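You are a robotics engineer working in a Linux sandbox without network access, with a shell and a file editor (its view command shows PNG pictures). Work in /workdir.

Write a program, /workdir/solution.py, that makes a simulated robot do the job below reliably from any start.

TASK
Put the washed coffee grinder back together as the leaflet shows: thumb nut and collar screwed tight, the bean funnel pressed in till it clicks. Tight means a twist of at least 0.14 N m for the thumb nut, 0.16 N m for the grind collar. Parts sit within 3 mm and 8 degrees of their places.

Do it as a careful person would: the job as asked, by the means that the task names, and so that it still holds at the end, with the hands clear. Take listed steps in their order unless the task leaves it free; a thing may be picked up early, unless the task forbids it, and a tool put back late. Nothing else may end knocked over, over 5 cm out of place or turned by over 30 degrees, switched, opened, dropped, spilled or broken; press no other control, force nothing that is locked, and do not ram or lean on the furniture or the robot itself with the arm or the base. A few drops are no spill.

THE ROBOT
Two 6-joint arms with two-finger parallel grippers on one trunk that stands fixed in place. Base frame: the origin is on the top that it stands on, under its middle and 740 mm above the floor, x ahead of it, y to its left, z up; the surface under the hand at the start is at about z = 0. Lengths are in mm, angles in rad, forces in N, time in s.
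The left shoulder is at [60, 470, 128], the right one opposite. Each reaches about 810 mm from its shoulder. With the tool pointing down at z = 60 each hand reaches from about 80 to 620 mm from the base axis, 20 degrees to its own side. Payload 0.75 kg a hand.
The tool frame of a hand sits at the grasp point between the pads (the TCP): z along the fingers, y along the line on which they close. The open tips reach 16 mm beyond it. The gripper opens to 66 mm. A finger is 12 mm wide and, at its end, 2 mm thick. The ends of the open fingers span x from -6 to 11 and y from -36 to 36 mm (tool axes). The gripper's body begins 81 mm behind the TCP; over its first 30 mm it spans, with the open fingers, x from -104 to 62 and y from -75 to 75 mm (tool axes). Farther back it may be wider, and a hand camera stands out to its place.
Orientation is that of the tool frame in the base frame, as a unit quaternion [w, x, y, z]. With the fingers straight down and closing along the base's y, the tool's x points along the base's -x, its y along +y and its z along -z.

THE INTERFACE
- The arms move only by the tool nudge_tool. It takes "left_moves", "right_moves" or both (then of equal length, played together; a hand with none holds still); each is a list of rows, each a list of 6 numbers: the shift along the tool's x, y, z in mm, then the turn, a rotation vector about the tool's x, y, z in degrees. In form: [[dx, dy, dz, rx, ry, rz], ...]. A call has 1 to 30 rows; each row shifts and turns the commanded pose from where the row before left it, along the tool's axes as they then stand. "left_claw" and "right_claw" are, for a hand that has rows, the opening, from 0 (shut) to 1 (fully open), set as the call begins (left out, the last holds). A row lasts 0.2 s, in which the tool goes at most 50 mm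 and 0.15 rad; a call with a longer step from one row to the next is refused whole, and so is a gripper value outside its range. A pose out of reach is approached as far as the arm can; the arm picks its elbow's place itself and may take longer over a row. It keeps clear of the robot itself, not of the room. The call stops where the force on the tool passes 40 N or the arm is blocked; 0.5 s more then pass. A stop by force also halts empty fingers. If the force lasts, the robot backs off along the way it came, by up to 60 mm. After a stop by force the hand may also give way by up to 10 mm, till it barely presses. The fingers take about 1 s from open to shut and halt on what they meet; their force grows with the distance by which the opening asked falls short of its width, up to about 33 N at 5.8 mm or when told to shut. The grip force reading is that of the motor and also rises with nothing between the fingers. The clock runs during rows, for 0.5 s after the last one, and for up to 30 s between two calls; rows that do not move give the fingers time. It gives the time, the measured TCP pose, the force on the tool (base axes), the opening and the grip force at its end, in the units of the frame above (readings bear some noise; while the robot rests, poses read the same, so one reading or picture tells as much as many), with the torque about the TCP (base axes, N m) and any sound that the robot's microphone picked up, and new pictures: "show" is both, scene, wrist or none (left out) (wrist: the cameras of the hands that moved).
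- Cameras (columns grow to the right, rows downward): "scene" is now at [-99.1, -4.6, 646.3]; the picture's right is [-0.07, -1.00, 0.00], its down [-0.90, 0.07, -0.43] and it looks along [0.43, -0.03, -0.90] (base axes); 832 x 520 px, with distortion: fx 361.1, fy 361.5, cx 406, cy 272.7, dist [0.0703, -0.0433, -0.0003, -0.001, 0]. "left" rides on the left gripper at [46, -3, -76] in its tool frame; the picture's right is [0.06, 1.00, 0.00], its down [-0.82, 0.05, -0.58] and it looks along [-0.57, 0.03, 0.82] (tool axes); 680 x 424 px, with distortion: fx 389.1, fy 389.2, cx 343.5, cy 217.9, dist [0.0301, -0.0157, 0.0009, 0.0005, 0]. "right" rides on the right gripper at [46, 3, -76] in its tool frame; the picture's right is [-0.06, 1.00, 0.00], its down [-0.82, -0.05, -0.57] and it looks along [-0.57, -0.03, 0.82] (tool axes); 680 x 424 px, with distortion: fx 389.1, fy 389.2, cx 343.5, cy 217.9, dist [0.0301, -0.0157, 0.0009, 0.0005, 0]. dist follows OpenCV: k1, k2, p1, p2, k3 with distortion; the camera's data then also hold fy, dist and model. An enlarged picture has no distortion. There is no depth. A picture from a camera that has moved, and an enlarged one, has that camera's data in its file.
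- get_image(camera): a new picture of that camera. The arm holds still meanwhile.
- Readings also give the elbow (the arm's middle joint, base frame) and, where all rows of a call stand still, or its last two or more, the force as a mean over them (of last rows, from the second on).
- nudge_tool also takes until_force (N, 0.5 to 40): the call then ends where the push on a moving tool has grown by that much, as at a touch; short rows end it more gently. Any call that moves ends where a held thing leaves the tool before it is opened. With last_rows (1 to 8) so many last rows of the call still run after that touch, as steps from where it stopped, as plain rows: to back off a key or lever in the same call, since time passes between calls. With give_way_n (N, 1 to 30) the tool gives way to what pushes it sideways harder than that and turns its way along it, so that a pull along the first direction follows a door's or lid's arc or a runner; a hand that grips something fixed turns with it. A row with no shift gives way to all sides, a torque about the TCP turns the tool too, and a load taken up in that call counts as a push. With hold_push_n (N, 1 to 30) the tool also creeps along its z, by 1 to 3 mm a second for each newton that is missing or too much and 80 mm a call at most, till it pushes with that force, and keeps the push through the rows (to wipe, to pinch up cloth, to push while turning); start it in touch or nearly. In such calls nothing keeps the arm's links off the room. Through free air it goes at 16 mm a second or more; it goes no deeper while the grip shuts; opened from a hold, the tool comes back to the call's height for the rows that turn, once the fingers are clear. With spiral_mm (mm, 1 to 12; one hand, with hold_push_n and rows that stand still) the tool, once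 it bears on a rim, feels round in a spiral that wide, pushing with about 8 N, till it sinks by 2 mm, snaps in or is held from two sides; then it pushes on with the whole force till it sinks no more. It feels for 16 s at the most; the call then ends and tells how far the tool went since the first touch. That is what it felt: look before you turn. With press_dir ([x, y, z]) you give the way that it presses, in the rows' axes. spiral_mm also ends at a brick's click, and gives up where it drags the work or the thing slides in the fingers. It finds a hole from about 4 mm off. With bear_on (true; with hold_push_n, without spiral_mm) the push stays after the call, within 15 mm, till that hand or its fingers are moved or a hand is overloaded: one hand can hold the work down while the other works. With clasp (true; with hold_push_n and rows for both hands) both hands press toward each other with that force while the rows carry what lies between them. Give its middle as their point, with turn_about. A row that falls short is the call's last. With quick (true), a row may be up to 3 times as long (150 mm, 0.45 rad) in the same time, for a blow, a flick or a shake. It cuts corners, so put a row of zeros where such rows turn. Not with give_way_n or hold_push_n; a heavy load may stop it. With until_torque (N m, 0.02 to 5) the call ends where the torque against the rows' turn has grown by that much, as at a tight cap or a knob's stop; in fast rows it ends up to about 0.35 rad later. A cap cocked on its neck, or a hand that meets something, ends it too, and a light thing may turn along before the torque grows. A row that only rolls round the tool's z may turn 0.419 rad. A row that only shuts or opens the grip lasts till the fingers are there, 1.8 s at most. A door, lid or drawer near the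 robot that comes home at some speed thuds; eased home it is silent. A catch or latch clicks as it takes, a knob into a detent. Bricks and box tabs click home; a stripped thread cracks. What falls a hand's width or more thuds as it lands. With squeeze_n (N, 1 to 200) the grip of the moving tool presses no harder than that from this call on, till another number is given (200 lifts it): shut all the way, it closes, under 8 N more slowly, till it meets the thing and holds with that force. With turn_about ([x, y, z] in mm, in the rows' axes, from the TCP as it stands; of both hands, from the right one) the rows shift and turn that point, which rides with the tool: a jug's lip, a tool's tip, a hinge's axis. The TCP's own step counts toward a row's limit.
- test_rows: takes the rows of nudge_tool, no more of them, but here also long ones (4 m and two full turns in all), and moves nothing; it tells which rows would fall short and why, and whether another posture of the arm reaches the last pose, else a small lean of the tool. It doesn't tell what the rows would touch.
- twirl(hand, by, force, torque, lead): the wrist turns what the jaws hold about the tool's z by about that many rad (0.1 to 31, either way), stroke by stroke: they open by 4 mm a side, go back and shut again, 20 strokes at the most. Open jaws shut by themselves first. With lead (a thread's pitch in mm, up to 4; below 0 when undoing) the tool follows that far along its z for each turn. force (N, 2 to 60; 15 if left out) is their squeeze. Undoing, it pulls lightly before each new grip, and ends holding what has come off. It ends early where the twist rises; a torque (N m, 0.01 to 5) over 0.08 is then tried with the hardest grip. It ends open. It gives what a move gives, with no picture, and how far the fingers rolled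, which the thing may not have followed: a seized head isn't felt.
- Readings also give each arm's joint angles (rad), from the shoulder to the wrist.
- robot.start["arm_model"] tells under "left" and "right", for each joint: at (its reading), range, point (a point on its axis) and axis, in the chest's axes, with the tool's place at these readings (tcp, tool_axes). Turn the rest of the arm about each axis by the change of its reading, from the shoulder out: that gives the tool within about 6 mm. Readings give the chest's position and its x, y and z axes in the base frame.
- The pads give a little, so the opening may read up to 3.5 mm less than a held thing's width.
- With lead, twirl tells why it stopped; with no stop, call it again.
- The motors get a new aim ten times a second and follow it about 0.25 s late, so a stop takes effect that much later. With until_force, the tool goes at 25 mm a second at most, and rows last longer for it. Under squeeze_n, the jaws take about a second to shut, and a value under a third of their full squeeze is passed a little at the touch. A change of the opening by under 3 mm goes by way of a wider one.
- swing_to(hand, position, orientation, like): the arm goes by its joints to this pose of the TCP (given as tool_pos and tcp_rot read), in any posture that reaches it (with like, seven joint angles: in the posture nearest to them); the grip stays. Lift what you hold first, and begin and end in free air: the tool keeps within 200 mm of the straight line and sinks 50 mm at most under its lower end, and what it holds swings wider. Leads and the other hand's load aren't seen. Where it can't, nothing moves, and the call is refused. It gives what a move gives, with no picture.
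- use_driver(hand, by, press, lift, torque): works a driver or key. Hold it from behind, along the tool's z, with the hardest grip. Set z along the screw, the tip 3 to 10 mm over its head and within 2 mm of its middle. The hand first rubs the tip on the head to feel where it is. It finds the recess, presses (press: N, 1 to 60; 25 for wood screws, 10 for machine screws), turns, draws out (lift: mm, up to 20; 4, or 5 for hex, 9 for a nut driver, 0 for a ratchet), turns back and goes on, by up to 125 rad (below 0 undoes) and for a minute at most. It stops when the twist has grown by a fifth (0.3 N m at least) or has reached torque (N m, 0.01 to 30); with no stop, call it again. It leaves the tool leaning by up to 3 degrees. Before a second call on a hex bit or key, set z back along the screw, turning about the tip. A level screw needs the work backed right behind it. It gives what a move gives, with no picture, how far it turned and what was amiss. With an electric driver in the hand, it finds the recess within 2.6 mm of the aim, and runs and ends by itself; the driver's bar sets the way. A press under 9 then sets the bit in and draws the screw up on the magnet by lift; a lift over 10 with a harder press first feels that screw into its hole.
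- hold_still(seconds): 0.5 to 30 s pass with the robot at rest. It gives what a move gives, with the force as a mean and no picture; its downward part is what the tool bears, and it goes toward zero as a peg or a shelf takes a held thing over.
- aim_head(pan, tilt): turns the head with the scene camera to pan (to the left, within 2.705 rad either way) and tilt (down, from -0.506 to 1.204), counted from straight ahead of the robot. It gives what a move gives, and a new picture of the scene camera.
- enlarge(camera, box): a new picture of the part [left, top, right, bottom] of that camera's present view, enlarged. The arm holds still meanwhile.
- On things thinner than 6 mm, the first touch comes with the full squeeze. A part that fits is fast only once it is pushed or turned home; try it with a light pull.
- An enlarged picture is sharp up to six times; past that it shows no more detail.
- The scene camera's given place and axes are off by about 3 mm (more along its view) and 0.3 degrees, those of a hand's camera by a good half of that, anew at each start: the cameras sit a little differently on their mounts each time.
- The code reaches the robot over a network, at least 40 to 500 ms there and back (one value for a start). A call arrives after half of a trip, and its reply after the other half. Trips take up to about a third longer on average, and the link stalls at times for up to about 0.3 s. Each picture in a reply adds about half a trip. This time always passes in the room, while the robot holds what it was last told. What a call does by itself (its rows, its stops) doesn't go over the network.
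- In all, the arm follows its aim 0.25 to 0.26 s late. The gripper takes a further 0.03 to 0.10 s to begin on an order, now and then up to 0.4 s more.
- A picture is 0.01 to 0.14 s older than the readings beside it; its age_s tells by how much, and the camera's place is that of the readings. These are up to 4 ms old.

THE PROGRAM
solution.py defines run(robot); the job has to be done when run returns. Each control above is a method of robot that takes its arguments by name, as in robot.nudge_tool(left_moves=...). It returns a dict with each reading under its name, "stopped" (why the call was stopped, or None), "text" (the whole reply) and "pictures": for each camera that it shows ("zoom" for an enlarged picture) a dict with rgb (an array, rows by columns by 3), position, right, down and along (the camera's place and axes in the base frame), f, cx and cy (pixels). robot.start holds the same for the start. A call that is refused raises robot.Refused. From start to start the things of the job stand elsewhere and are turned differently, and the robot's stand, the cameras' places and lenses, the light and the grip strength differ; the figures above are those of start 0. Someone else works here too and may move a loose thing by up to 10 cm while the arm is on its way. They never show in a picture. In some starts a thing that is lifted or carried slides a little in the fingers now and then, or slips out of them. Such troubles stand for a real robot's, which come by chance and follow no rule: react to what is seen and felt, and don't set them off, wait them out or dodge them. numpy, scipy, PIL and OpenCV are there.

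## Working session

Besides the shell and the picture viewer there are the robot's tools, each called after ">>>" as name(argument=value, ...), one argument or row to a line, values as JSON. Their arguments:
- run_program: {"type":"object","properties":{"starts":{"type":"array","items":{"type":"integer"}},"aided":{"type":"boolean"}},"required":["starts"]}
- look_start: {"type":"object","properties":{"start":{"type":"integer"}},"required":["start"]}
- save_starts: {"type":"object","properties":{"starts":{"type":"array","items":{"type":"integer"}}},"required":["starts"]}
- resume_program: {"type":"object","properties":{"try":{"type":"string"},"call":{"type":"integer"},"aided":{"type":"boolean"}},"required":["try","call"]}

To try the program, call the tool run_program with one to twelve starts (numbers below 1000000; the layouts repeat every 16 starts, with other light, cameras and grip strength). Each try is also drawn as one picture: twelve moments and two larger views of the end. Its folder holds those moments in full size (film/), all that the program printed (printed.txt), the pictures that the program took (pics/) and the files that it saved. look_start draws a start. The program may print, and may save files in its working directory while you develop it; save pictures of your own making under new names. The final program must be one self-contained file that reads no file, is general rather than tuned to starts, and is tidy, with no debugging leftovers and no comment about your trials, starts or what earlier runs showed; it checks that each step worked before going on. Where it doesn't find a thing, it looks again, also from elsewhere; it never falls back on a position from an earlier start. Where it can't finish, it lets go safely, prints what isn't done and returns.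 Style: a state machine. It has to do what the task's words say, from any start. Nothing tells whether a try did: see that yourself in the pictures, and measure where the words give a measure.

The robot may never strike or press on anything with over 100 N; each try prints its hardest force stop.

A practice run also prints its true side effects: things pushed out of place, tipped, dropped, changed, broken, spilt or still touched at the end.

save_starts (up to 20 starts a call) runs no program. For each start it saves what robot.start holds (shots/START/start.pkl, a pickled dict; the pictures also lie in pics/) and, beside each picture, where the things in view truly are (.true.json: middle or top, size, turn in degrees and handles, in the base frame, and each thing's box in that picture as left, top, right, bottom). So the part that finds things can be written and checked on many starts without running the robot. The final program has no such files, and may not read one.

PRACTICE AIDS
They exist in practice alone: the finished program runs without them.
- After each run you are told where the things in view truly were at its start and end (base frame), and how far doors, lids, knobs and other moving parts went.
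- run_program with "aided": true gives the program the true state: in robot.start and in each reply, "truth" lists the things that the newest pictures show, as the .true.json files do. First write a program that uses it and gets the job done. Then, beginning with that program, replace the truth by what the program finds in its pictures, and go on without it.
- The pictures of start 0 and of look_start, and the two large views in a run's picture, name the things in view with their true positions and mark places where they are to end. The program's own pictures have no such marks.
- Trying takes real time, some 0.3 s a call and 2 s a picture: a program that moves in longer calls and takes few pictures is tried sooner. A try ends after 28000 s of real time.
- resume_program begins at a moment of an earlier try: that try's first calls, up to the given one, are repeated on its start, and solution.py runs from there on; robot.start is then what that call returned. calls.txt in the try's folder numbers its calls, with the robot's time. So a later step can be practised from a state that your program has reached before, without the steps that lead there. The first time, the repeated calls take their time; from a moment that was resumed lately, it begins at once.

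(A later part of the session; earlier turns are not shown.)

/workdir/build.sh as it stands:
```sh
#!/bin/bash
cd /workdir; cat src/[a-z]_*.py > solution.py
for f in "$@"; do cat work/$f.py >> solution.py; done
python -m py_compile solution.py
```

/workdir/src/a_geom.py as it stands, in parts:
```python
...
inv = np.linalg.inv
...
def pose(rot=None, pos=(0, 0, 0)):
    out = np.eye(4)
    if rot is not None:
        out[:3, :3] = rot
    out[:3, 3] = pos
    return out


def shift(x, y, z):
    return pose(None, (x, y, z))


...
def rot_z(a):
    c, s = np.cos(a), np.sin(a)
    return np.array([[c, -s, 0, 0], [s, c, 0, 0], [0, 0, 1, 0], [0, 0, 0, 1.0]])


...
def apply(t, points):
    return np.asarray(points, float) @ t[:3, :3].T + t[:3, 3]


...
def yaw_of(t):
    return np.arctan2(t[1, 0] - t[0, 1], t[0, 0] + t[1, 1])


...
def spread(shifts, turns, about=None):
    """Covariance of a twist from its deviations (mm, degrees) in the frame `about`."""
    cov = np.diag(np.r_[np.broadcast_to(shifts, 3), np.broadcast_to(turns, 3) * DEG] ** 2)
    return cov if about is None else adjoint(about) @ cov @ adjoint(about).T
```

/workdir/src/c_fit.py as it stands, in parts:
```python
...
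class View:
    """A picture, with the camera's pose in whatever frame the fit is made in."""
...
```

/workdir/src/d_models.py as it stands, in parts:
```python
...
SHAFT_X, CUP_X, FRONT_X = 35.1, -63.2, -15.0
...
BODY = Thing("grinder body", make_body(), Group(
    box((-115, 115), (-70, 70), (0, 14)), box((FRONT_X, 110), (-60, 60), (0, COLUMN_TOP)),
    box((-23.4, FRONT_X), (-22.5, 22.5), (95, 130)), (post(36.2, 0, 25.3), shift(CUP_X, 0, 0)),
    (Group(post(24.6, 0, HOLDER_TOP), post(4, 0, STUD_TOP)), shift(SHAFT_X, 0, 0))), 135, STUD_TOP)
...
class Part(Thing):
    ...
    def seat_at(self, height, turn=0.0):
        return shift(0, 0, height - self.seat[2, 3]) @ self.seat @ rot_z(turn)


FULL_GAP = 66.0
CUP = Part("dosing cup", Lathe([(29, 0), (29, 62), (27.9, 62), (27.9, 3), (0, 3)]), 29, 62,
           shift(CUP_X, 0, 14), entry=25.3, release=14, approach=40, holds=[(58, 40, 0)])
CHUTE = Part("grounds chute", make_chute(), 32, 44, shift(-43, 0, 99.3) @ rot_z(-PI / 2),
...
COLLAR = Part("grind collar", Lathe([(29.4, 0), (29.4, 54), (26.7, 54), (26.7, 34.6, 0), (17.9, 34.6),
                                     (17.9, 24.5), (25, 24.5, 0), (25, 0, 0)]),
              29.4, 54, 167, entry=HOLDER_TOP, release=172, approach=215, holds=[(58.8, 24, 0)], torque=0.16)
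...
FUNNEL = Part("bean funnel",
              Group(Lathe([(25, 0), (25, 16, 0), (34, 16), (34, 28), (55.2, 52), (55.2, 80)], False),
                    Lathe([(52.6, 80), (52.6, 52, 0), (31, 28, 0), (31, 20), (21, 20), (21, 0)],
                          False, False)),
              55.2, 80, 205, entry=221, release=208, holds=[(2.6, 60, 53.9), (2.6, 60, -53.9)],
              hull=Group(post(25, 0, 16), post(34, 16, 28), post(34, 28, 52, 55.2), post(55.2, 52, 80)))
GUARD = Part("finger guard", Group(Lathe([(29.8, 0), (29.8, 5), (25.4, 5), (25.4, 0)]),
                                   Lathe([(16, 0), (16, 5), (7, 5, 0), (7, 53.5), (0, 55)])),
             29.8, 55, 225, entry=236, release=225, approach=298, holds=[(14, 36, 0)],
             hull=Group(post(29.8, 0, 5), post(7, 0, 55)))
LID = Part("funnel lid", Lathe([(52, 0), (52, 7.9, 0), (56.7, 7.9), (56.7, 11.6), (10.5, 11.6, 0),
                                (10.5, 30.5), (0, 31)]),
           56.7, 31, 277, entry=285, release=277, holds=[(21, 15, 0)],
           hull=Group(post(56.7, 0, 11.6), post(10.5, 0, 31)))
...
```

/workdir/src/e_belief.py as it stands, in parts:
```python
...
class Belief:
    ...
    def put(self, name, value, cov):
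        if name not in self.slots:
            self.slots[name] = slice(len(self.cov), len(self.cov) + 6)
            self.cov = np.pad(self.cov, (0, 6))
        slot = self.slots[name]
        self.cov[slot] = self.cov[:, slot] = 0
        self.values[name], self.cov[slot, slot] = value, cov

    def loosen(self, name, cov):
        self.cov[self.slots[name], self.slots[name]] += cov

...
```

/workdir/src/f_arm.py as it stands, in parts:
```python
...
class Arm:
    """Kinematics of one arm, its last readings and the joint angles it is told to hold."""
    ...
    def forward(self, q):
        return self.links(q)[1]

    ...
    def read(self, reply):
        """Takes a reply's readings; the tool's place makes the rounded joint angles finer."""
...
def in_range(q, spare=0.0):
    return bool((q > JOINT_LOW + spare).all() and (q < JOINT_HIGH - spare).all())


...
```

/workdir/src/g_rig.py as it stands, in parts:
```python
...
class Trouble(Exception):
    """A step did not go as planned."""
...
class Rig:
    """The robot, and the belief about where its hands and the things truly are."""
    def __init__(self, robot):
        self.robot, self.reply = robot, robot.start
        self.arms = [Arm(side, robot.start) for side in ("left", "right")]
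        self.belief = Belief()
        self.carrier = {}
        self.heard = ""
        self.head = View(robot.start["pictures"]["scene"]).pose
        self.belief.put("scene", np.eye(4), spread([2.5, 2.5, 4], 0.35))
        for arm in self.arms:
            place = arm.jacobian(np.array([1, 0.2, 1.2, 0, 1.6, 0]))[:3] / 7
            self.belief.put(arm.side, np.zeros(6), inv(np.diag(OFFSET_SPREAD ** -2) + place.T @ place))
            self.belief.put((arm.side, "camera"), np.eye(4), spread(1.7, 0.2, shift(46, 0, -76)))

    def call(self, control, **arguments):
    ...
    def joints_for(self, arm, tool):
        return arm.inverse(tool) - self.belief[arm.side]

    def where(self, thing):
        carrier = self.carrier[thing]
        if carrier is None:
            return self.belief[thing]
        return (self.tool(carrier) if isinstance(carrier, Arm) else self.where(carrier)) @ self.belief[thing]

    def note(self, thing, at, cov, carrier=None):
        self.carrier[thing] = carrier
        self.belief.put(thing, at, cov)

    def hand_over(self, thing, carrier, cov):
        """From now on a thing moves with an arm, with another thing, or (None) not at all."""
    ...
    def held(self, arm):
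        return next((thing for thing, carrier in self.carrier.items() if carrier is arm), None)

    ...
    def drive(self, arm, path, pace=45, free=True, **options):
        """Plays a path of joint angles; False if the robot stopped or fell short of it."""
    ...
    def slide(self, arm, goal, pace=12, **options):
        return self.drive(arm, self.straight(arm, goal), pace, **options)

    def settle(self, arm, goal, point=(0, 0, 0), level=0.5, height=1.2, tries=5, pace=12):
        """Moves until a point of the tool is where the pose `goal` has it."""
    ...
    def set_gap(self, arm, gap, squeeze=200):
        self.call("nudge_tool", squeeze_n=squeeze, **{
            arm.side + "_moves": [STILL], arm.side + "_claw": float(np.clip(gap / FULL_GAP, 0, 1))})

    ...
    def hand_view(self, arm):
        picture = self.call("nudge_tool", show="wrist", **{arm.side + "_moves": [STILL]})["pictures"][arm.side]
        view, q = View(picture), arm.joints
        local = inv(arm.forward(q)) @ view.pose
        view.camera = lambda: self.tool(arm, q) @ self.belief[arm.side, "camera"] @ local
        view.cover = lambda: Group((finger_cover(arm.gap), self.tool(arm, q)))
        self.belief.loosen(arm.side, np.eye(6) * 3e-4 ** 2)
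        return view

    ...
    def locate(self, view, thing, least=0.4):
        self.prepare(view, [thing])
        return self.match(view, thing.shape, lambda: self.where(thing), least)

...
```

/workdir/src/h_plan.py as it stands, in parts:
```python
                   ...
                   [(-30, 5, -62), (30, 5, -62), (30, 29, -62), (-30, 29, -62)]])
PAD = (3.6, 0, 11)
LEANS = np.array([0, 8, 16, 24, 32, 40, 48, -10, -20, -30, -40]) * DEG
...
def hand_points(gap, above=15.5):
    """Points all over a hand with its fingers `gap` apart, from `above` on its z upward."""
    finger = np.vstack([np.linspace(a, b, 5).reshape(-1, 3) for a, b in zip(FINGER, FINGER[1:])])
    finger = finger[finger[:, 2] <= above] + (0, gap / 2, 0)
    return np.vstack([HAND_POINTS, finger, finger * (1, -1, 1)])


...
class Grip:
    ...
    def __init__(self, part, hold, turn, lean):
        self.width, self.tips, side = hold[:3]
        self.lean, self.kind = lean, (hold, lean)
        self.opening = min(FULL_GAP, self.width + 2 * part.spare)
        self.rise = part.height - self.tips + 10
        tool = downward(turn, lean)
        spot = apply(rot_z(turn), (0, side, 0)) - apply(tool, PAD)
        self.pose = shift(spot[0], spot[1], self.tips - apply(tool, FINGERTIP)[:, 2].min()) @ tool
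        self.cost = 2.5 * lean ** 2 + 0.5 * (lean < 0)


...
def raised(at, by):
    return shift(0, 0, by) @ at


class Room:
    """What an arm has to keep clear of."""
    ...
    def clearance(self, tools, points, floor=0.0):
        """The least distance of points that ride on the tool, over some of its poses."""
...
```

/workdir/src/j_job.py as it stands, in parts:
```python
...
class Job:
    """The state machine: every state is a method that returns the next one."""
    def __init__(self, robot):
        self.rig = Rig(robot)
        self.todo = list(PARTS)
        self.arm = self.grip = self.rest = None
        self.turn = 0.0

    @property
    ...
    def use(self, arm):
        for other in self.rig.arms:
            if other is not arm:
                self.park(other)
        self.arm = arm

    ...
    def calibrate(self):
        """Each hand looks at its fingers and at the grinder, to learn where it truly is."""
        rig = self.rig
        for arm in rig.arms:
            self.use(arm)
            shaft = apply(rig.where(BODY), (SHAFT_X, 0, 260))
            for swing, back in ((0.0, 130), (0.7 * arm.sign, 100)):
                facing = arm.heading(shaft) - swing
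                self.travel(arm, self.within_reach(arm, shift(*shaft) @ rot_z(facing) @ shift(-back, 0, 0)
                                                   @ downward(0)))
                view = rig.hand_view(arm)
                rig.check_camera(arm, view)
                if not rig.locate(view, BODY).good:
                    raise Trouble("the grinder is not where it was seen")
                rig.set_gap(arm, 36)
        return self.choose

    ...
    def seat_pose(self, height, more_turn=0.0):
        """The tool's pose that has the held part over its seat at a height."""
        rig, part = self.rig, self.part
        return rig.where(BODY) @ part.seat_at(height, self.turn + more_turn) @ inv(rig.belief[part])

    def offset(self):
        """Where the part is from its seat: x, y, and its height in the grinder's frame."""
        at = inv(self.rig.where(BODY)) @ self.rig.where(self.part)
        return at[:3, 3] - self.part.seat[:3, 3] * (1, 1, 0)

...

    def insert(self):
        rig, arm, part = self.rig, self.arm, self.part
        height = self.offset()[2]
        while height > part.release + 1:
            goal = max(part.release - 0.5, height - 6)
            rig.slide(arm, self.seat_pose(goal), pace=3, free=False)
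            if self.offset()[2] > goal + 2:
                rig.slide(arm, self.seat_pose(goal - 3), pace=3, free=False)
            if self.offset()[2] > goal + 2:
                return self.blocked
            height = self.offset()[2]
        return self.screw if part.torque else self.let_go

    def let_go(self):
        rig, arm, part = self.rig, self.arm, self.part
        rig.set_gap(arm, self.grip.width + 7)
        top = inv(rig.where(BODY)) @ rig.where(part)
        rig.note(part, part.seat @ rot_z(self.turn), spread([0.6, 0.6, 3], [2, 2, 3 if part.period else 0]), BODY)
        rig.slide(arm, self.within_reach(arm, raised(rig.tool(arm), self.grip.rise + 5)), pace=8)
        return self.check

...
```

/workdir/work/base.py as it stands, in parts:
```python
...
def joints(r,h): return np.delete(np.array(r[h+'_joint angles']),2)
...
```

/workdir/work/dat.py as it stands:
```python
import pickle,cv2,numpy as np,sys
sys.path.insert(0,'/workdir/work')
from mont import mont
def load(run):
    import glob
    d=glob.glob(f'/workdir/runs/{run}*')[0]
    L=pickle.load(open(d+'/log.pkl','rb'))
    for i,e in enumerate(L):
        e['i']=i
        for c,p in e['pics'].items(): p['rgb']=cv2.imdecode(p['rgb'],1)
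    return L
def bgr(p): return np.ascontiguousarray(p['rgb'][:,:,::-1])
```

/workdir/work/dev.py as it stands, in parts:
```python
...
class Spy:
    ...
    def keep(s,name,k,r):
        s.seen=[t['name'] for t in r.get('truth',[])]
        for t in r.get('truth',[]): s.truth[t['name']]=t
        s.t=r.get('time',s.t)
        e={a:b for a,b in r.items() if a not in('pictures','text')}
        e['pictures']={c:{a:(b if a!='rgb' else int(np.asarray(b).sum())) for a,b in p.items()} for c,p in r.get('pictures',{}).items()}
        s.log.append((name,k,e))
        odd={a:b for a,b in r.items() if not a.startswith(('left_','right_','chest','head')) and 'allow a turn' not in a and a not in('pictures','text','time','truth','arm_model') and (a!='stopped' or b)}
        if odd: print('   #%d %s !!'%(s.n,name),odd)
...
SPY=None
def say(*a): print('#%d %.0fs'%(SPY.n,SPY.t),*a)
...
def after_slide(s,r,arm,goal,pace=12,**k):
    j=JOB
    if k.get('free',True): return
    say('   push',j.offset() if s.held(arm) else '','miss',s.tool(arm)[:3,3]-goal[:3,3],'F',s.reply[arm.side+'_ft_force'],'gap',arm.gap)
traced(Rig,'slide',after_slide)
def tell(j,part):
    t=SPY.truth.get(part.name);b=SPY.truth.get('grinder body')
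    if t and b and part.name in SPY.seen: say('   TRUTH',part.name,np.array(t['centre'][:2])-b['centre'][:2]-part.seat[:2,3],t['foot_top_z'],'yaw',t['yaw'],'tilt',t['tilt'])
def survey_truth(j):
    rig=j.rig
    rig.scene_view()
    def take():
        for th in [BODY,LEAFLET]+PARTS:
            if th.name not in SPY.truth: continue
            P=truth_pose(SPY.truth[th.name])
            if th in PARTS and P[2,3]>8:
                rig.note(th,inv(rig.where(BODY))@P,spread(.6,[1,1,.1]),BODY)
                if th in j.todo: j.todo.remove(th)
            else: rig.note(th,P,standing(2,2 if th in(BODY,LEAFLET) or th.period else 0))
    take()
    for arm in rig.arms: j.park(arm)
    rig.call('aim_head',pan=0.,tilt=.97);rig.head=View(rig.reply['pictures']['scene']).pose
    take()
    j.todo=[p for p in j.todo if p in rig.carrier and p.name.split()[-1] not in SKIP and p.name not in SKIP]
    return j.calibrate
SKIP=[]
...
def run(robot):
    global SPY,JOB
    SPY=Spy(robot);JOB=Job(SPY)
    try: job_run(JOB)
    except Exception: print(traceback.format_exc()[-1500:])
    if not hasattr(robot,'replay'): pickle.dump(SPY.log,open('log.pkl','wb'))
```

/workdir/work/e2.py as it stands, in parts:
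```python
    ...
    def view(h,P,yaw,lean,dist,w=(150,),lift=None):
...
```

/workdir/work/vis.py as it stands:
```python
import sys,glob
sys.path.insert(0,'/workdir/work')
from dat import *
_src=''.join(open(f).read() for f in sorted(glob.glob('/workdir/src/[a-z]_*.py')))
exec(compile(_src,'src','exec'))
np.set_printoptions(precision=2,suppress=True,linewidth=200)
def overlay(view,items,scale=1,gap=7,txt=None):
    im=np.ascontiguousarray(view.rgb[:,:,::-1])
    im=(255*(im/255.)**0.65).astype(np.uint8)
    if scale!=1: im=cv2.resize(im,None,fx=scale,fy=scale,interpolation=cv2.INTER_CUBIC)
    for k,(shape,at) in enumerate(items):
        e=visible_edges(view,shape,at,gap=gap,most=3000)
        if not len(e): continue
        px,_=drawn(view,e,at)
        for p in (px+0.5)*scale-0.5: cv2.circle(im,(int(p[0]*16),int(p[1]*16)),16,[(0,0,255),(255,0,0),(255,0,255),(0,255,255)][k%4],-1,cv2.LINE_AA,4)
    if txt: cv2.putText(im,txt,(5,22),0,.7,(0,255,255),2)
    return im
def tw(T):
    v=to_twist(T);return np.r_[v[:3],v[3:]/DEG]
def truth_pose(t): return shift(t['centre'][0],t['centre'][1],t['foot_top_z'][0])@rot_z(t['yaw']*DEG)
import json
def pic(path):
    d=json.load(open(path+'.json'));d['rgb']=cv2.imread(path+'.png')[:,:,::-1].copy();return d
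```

View /workdir/work/m1.png

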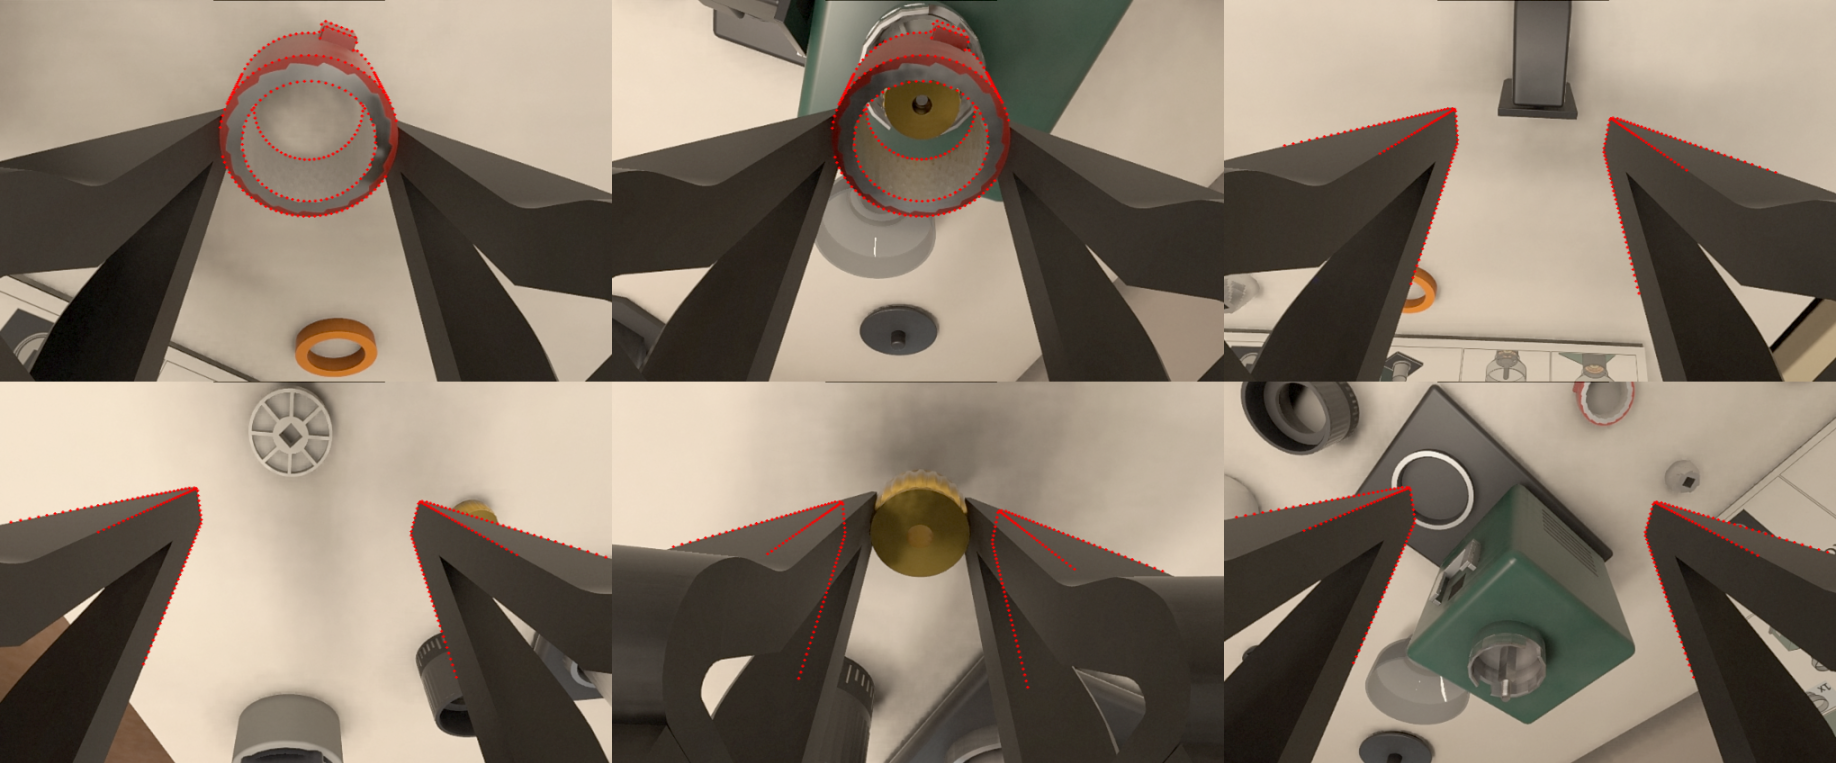

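```bash
cd /workdir/work && ls ../runs/*/log.pkl; cat > t1.py <<'EOF'
from vis import *
for run in ('007_start1','006_start5','004_start9'):
    L=load(run)
    print(L[0].keys())
    st=pickle.load(open('/workdir/shots/0/start.pkl','rb'))
    n=0
    for e in L:
        r=e.get('r',e)
        for c,p in e['pics'].items():
            if c in('left','right'):
                T=pose(Rotation.from_quat(np.roll(r[c+'_tcp_rot'],-1)).as_matrix(),r[c+'_tool_pos'])
                v=View(p);n+=1
                if n%3==0: print(c,tw(inv(T)@v.pose),r[c+'_joint angles'])
EOF
python t1.py 2>&1 | head -50
```

```text
../runs/003_start5/log.pkl
../runs/004_start11/log.pkl
../runs/005_start5/log.pkl
../runs/007_start1/log.pkl
../runs/007_start2/log.pkl
Traceback (most recent call last):
  File "/workdir/work/t1.py", line 3, in <module>
    L=load(run)
  File "/workdir/work/dat.py", line 10, in load
    for c,p in e['pics'].items(): p['rgb']=cv2.imdecode(p['rgb'],1)
               ~^^^^^^^^
KeyError: 'pics'
```

```bash
cd /workdir/work && cat > t1.py <<'EOF'
from vis import *
L=pickle.load(open('/workdir/runs/007_start1/log.pkl','rb'))
print(type(L[0]),len(L))
for run in ('003','004_start11','005'):
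    L=load(run)
    print(L[0].keys())
    st=pickle.load(open('/workdir/shots/0/start.pkl','rb'))
    arms={s:Arm(s,st) for s in('left','right')}
    n=0
    for e in L:
        r=e.get('r',e)
        for c,p in e['pics'].items():
            if c in('left','right'):
                T=pose(Rotation.from_quat(np.roll(r[c+'_tcp_rot'],-1)).as_matrix(),r[c+'_tool_pos'])
                v=View(p);n+=1
                arms[c].read(r)
                if n%4==0: print(c,tw(inv(T)@v.pose),tw(inv(T)@arms[c].forward(arms[c].joints)),r[c+'_joint angles'])
EOF
python t1.py 2>&1 | head -50
```

```text
<class 'dict'> 223
Traceback (most recent call last):
  File "/workdir/work/t1.py", line 5, in <module>
    L=load(run)
  File "/workdir/work/dat.py", line 9, in load
    e['i']=i
    ~^^^^^
TypeError: 'tuple' object does not support item assignment
```

```bash
cd /workdir/work && cat > t1.py <<'EOF'
from vis import *
st=pickle.load(open('/workdir/shots/0/start.pkl','rb'))
arms={s:Arm(s,st) for s in('left','right')}
for run in ('003_start5','004_start11','005_start5','007_start1'):
    L=pickle.load(open(f'/workdir/runs/{run}/log.pkl','rb'))
    e=L[5];print(run,type(e),list(e.keys())[:30] if isinstance(e,dict) else [type(x) for x in e])
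EOF
python t1.py 2>&1 | head -50; sed -n 1,40p base.py
```

```text
003_start5 <class 'tuple'> [<class 'str'>, <class 'dict'>, <class 'dict'>, <class 'dict'>]
004_start11 <class 'dict'> ['name', 'k', 'r', 'state', 'cmd', 'pics', 'tag']
005_start5 <class 'dict'> ['name', 'k', 'r', 'state', 'cmd', 'pics', 'tag']
007_start1 <class 'dict'> ['tag', 't', 'left', 'right']
import numpy as np, cv2, pickle
from scipy.spatial.transform import Rotation as Rot
np.set_printoptions(precision=2,suppress=True,linewidth=200)
def q2R(q): return Rot.from_quat([q[1],q[2],q[3],q[0]]).as_matrix()
def Rz(a): c,s=np.cos(a),np.sin(a); return np.array([[c,-s,0],[s,c,0],[0,0,1.]])
def Ry(a): c,s=np.cos(a),np.sin(a); return np.array([[c,0,s],[0,1.,0],[-s,0,c]])
def Rx(a): c,s=np.cos(a),np.sin(a); return np.array([[1.,0,0],[0,c,-s],[0,s,c]])
def TT(R,p):
    T=np.eye(4);T[:3,:3]=R;T[:3,3]=p;return T
def down(yaw,lean=0.):
    return Rz(yaw)@Ry(-lean)@np.diag([-1.,1,-1])
SH={'left':np.array([60,470,128.]),'right':np.array([60,-470,128.])}
SG={'left':-1.,'right':1.}
LO=np.array([-3.054,-1.815,0.035,-3.054,-1.833,-3.054]);HI=np.array([3.054,1.222,3.107,3.054,2.199,3.054])
LINK2TOOL=np.array([[0,0,1.],[0,1,0],[-1,0,0]])
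UP=np.hypot(59.55,300);BEND=np.arctan2(59.55,300)
def fk(h,q):
    s=SG[h];A=Rz(s*q[0]);e=np.pi/2-q[1]-q[2]
    el=SH[h]+A@np.array([UP*np.sin(q[1]+BEND),0,UP*np.cos(q[1]+BEND)])
    F=A@Ry(-e);w=el+300*F[:,0]
    R=F@Rx(s*q[3])@Ry(q[4])@Rx(s*q[5])@LINK2TOOL
    return TT(R,w+199.7*R[:,2])
def ik(h,T):
    s=SG[h];w=T[:3,3]-199.7*T[:3,2]-SH[h]
    a=np.arctan2(w[1],w[0]);d=np.linalg.norm(w)
    c=(d*d-UP*UP-9e4)/(600*UP)
    if abs(c)>1: return None
    b=np.arccos(c);up=np.arctan2(w[2],np.hypot(w[0],w[1]))+np.arctan2(300*np.sin(b),UP+300*c)
    M=(Rz(a)@Ry(b-up)).T@T[:3,:3]@LINK2TOOL.T
    q5=np.arccos(np.clip(M[0,0],-1,1));q4=np.arctan2(M[1,0],-M[2,0]);q6=np.arctan2(M[0,1],M[0,2])
    return np.array([s*a,np.pi/2-up-BEND,b+BEND,s*q4,q5,s*q6])
def ok(h,T,m=0.05):
    q=ik(h,T)
    return q is not None and (q>LO+m).all() and (q<HI-m).all() and q[2]>0.4 and q[4]>0.25
def joints(r,h): return np.delete(np.array(r[h+'_joint angles']),2)
def row(T0,T1):
    D=np.linalg.inv(T0)@T1
    return [float(v) for v in np.r_[D[:3,3],np.degrees(Rot.from_matrix(D[:3,:3]).as_rotvec())]]
def line(T0,T1,step=40,ang=0.13):
    rv=Rot.from_matrix(T0[:3,:3].T@T1[:3,:3]).as_rotvec();d=T1[:3,3]-T0[:3,3]
```

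```bash
cd /workdir/work && cat > t1.py <<'EOF'
from vis import *
st=pickle.load(open('/workdir/shots/0/start.pkl','rb'))
arms={s:Arm(s,st) for s in('left','right')}
for run in ('004_start11','005'):
    L=load(run)
    n=0
    for e in L:
        r=e['r']
        for c,p in e['pics'].items():
            if c in('left','right'):
                T=pose(Rotation.from_quat(np.roll(r[c+'_tcp_rot'],-1)).as_matrix(),r[c+'_tool_pos'])
                v=View(p);n+=1
                arms[c].read(r)
                if n%4==0: print(c,tw(inv(T)@v.pose),tw(inv(T)@arms[c].forward(arms[c].joints)),r[c+'_joint angles'])
EOF
python t1.py 2>&1 | head -40
```

```text
left [ 46.74  -4.62 -76.67 -28.01 -26.34  83.55] [-0.04 -0.04 -0.06 -0.04  0.06 -0.01] [1.257, 0.232, 0.0, 1.225, -0.026, 1.607, 0.122]
left [ 47.    -3.93 -76.54 -28.04 -26.46  83.58] [ 0.04  0.03 -0.02  0.04 -0.01  0.06] [0.874, 0.314, 0.0, 1.541, -0.016, 1.285, 0.003]
left [ 47.39  -3.69 -76.91 -28.07 -26.22  83.66] [-0.   -0.06 -0.09 -0.08  0.07  0.01] [0.337, -1.25, 0.0, 2.878, 0.012, 0.956, -0.042]
left [ 45.73  -4.28 -75.99 -28.06 -26.38  83.54] [-0.08 -0.04  0.08 -0.06  0.03  0.01] [1.576, -1.253, 0.0, 2.897, 0.054, 0.96, -0.143]
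right [ 45.71   3.01 -76.03 -26.93 -28.47  90.27] [-0.05 -0.04 -0.04 -0.04  0.06 -0.04] [1.018, -0.117, 0.0, 1.719, -0.003, 1.201, 0.003]
right [ 46.19   3.62 -76.18 -26.92 -28.32  90.29] [-0.05  0.02 -0.01 -0.05  0.11 -0.03] [1.337, 0.138, 0.0, 1.34, -0.003, 1.663, 1.126]
right [ 46.26   3.86 -76.32 -26.9  -28.46  90.17] [ 0.01 -0.   -0.1   0.03  0.05 -0.03] [0.436, -0.932, 0.0, 2.569, 0.005, 1.496, 0.009]
right [ 45.85   3.46 -76.16 -26.91 -28.39  90.27] [-0.07 -0.    0.01 -0.06  0.11 -0.03] [0.548, -0.532, 0.0, 2.529, 0.002, 0.583, 0.003]
left [ 48.46  -2.72 -76.76 -27.96 -26.35  83.67] [-0.01  0.05 -0.04  0.01  0.07  0.06] [0.857, -0.019, 0.0, 1.318, 0.0, 1.861, 0.853]
left [ 48.51  -2.83 -76.75 -28.04 -26.27  83.71] [-0.    0.05 -0.08 -0.07  0.09  0.06] [0.857, -0.019, 0.0, 1.318, 0.0, 1.859, 0.853]
left [ 48.46  -2.87 -76.66 -28.05 -26.29  83.7 ] [ 0.01  0.04 -0.05 -0.05  0.06  0.06] [0.857, -0.019, 0.0, 1.318, 0.0, 1.861, 0.853]
left [ 47.56  -4.24 -76.47 -28.02 -26.54  83.58] [ 0.02 -0.03 -0.   -0.01 -0.03 -0.  ] [1.037, 0.333, 0.0, 1.166, -0.002, 1.41, -0.007]
left [ 47.59  -4.6  -76.64 -28.03 -26.5   83.58] [ 0.07  0.03  0.   -0.02 -0.04  0.01] [1.045, 0.332, 0.0, 1.178, -0.002, 1.405, 0.002]
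left [ 47.55  -4.55 -76.84 -28.03 -26.56  83.67] [ 0.06 -0.02  0.03 -0.01 -0.06  0.02] [1.044, 0.328, 0.0, 1.182, -0.002, 1.403, 0.002]
left [ 47.5   -4.53 -76.53 -28.02 -26.38  83.62] [ 0.03 -0.05 -0.04 -0.06  0.04 -0.03] [1.04, 0.319, 0.0, 1.196, -0.002, 1.4, -0.003]
left [ 47.15  -4.49 -76.79 -27.99 -26.42  83.53] [-0.03 -0.02 -0.   -0.01  0.05 -0.04] [1.045, 0.325, 0.0, 1.166, -0.002, 1.408, 0.002]
left [ 47.25  -4.21 -76.77 -27.9  -26.46  83.54] [-0.05  0.02 -0.06  0.05  0.08 -0.  ] [1.045, 0.323, 0.0, 1.157, -0.002, 1.428, 0.002]
left [ 47.41  -4.37 -76.75 -28.   -26.44  83.59] [ 0.01  0.   -0.02 -0.01  0.01 -0.01] [1.045, 0.323, 0.0, 1.176, -0.002, 1.403, 0.002]
left [ 47.73  -4.2  -76.48 -27.95 -26.58  83.66] [ 0.06  0.04 -0.03  0.08 -0.03  0.09] [1.045, 0.321, 0.0, 1.178, -0.002, 1.407, 0.003]
```

```bash
cd /workdir && python - <<'EOF'
import re
p='src/g_rig.py';s=open(p).read()
s=s.replace('''            self.belief.put((arm.side, "camera"), np.eye(4), spread(1.7, 0.2, shift(46, 0, -76)))
''','''            mount = inv(arm.forward(arm.joints)) @ View(robot.start["pictures"][arm.side]).pose
            self.belief.put((arm.side, "camera"), mount, spread(2.0, 0.22))
''')
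s=s.replace('''        local = inv(arm.forward(q)) @ view.pose
        view.camera = lambda: self.tool(arm, q) @ self.belief[arm.side, "camera"] @ local
''','''        view.camera = lambda: self.tool(arm, q) @ self.belief[arm.side, "camera"]
''')
open(p,'w').write(s)
p='src/d_models.py';s=open(p).read()
s=s.replace("shift(CUP_X, 0, 14), entry=25.3, release=14,","shift(CUP_X, 0, 16), entry=25.3, release=16,")
open(p,'w').write(s)

p='src/h_plan.py';s=open(p).read()
s=s.replace("spot = apply(rot_z(turn), (0, side, 0)) - apply(tool, PAD)","spot = apply(rot_z(turn), (0, side, 0)) - apply(tool, ROLL_PAD if part.torque else PAD)")
s=s.replace("PAD = (3.6, 0, 11)","PAD, ROLL_PAD = (3.6, 0, 11), (1.5, 0, 11)")
open(p,'w').write(s)

p='src/j_job.py';s=open(p).read()
a=s.index("    def insert(self):");b=s.index("    def let_go(self):")
s=s[:a]+'''    def lower(self, lowest, firmness=5.0):
        """Lowers the held part toward a height till it lags by `firmness`; gives the height reached."""
        rig, arm, part = self.rig, self.arm, self.part
        goal = height = self.offset()[2]
        while height > lowest + 0.7 and height - goal < firmness:
            goal = min(goal - 1.5, max(lowest, height - (4 if height > part.entry - 4 else 7)))
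            rig.slide(arm, self.seat_pose(goal), pace=3, free=False)
            height = self.offset()[2]
        return height

    def insert(self):
        part = self.part
        if self.lower(part.release) > part.release + 2:
            return self.blocked
        return self.screw if part.torque else self.let_go

    def blocked(self):
        rig, arm, part = self.rig, self.arm, self.part
        self.tries += 1
        if self.tries > 3:
            raise Trouble("the " + part.name + " does not go in")
        rig.slide(arm, raised(rig.tool(arm), part.entry + 8 - self.offset()[2]), pace=4)
        rig.belief.loosen(part, spread(1.5, [3, 3, 3 if part.period else 0]))
        return self.align

    def stroke_ends(self):
        """The turns of the held part between which the hand can swing it about its axis."""
        room, height, ends = Room(self.rig, self.arm, [self.part]), self.offset()[2], []
        points = hand_points(min(FULL_GAP, self.grip.width + 10), above=-20)
        for step in (-0.1, 0.1):
            turn, last = 0.0, self.arm.joints
            while True:
                tool = self.seat_pose(height, turn + step)
                q = self.rig.joints_for(self.arm, tool)
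                if abs(q[5] - last[5]) > 1 or not in_range(q, 0.03) or room.clearance([tool], points) < 9:
                    break
                turn, last = turn + step, q
            ends.append(self.turn + turn)
        return ends

    def swing(self, height, turn, **options):
        """Turns the hand about the part's axis; False if it was stopped."""
        rig, arm = self.rig, self.arm
        steps = np.linspace(0, turn - self.turn, int(abs(turn - self.turn) / 0.115) + 2)[1:]
        roll = arm.joints[5]
        done = rig.drive(arm, [rig.joints_for(arm, self.seat_pose(height, step)) for step in steps], **options)
        self.turn += steps[-1] if done else np.sign(steps[-1]) * abs(arm.joints[5] - roll)
        return done

    def screw(self):
        """Turns the part down its thread, stroke by stroke, till it is tight."""
        rig, arm, part = self.rig, self.arm, self.part
        last, first = self.stroke_ends()
        height, turned = self.offset()[2], 0.0
        while turned < 70:
            turned += self.turn - last
            if not self.swing(height - 1.5, last, free=False, until_torque=part.torque + 0.08):
                return self.tighten
            rig.hand_over(part, BODY, spread(0.3, 0.3))
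            hold = inv(rig.tool(arm)) @ rig.where(part)
            rig.set_gap(arm, self.grip.width + 10)
            self.regrip(hold, first)
            height = self.offset()[2]
        raise Trouble("the " + part.name + " does not come tight")

'''+s[b:]
open(p,'w').write(s)
EOF
```

```text
(no output)
```

```bash
cd /workdir && python - <<'EOF'
p='src/j_job.py';s=open(p).read()
a=s.index("    def stroke_ends(self):");b=s.index("    def let_go(self):")
s=s[:a]+'''    def sweep(self, step):
        """Joint angles that swing the hand about the screwed part, for as far as it can go."""
        rig, arm, grip = self.rig, self.arm, self.grip
        room, at, path = Room(rig, arm, [self.part]), rig.where(self.part), [arm.joints]
        points = hand_points(min(FULL_GAP, grip.width + 10), above=-20)
        turn = yaw_of(inv(at) @ rig.tool(arm) @ inv(grip.pose))
        while True:
            tool = at @ rot_z(turn + step * len(path)) @ grip.pose
            q = rig.joints_for(arm, tool)
            if abs(q[5] - path[-1][5]) > 1 or not in_range(q) or room.clearance([tool], points) < 9:
                return path[1:]
            path.append(q)

    def start_thread(self):
        rig, part = self.rig, self.part
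        rig.note(part, part.seat_at(self.offset()[2] - 1), spread([0.2, 0.2, 1.5], [0.5, 0.5, 0.01]), BODY)
        return self.screw

    def screw(self):
        """Turns the part down its thread by one stroke."""
        rig, arm, part = self.rig, self.arm, self.part
        path = self.sweep(-0.11)
        if path and not rig.drive(arm, path, free=False, until_torque=part.torque + 0.06):
            return self.tighten
        return self.regrip

    def regrip(self):
        rig, arm, part = self.rig, self.arm, self.part
        rig.set_gap(arm, self.grip.width + 12)
        path = self.sweep(0.11)
        if not path or not rig.drive(arm, path):
            raise Trouble("the hand cannot turn back")
        turn = yaw_of(inv(rig.where(part)) @ rig.tool(arm) @ inv(self.grip.pose))
        view = rig.hand_view(arm)
        rig.belief.loosen(part, spread([0.05, 0.05, 0.7], [0.1, 0.1, 0]))
        rig.locate(view, BODY, 0.3)
        rig.locate(view, part, 0.3)
        rig.settle(arm, rig.where(part) @ rot_z(turn) @ self.grip.pose, PAD, level=0.8, height=1.5, tries=3)
        rig.set_gap(arm, 0)
        return self.screw

    def tighten(self):
        return self.let_go

'''+s[b:]
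s=s.replace("return self.screw if part.torque else self.let_go","return self.start_thread if part.torque else self.let_go")
s=s.replace("        self.turn = 0.0\n","        self.turn, self.tries = 0.0, 0\n")
s=s.replace("        self.use(arm)\n        return self.approach","        self.use(arm)\n        self.tries = 0\n        return self.approach")
open(p,'w').write(s)

p='work/dev.py';s=open(p).read()
s=s.replace("""and 'allow a turn' not in a and""","""and 'allow a turn' not in a and a!='taken' and""")
s=s.replace("not a.startswith(('left_','right_','chest','head'))","not a.startswith(('left_','right_','chest','head'))")
s=s.replace("if not hasattr(robot,'replay'):","if type(robot).__name__!='Replay':")
s=s.replace("""    say('   push',""","""    if not k.get('tell',1): return
    say('   push',""")
s+='''
_drive=Rig.drive
DRIVES=[]
def drive(s,arm,path,pace=45,free=True,**o):
    q0,sag=arm.joints,arm.sag
    r=_drive(s,arm,path,pace,free,**o)
    SPY.log.append(('drive',dict(side=arm.side,q0=q0,goal=path[-1],aim=arm.aim,sag=sag,q=arm.joints,free=free,ok=r,held=getattr(s.held(arm),'name',None)),None))
    return r
Rig.drive=drive
'''
open(p,'w').write(s)
EOF
grep -n "allow a turn" work/dev.py | head -3
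cat > work/x4.py <<'EOF'
Job.survey=survey_truth
def mom(j):
    rig,arm=j.rig,j.arm
    return 'M',rig.reply[arm.side+'_moment'],'F',rig.reply[arm.side+'_ft_force'],'lag',(arm.aim-arm.joints)*1e3,'gap',arm.gap
_screw=Job.screw
def screw(j):
    tell(j,j.part);q=j.arm.joints
    r=_screw(j);say('   stroke %.2f'%(j.arm.joints[5]-q[5]),j.offset(),*mom(j));return r
Job.screw=screw
def tighten(j):
    rig,arm,part=j.rig,j.arm,j.part
    say(rig.reply['text'][:300])
    rig.hand_view(arm);tell(j,part);say(*mom(j))
    for k in range(8):
        path=j.sweep(-.04)[:1] if k==0 else None
        if k==0: full=j.sweep(-.04)
        if len(full)<=k: break
        rig.drive(arm,[full[k]],free=False,show='wrist');tell(j,part);say('   more',k,'roll %.3f'%arm.joints[5],*mom(j))
    return j.let_go
Job.tighten=tighten
_blocked=Job.blocked
def blocked(j):
    say('BLOCKED',j.offset());j.rig.hand_view(j.arm);tell(j,j.part)
    if j.part in(COLLAR,): return j.start_thread
    if j.part in(FUNNEL,GUARD,LID): return j.let_go
    return _blocked(j)
Job.blocked=blocked
EOF
./build.sh dev x4
```

```text
20:        odd={a:b for a,b in r.items() if not a.startswith(('left_','right_','chest','head')) and 'allow a turn' not in a and a!='taken' and a not in('pictures','text','time','truth','arm_model') and (a!='stopped' or b)}
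```

```bash
cd /workdir && python - <<'EOF'
import json,pickle
d={}
for i in range(16):
    t=json.load(open(f'shots/{i}/pics/000_scene.true.json'))
    t=t if isinstance(t,list) else t.get('things',t)
    d[i]={x['name']:tuple(round(v) for v in x['centre'][:2]) for x in t}
s='LAYOUTS='+repr(d)+'''
def layout():
    return max(LAYOUTS,key=lambda i:sum(n in SPY.truth and abs(SPY.truth[n]['centre'][0]-c[0])+abs(SPY.truth[n]['centre'][1]-c[1])<6 for n,c in LAYOUTS[i].items()))
'''
open('work/lay.py','w').write(s)
EOF
cat >> work/x4.py <<'EOF'
def survey(j):
    SKIP.extend({9:'cup chute wheel cone nut'.split(),5:['cup','chute'],10:'cup chute wheel cone nut ring'.split()}.get(layout(),[]))
    return survey_truth(j)
Job.survey=survey
EOF
sed -i "s/p.name.split()\[-1\] not in SKIP and p.name not in SKIP/not set(p.name.replace('funnel lid','lid').split())\&set(SKIP)/" work/dev.py; grep -n SKIP work/dev.py; ./build.sh dev lay x4
```

```text
72:    j.todo=[p for p in j.todo if p in rig.carrier and not set(p.name.replace('funnel lid','lid').split())&set(SKIP)]
74:SKIP=[]
```

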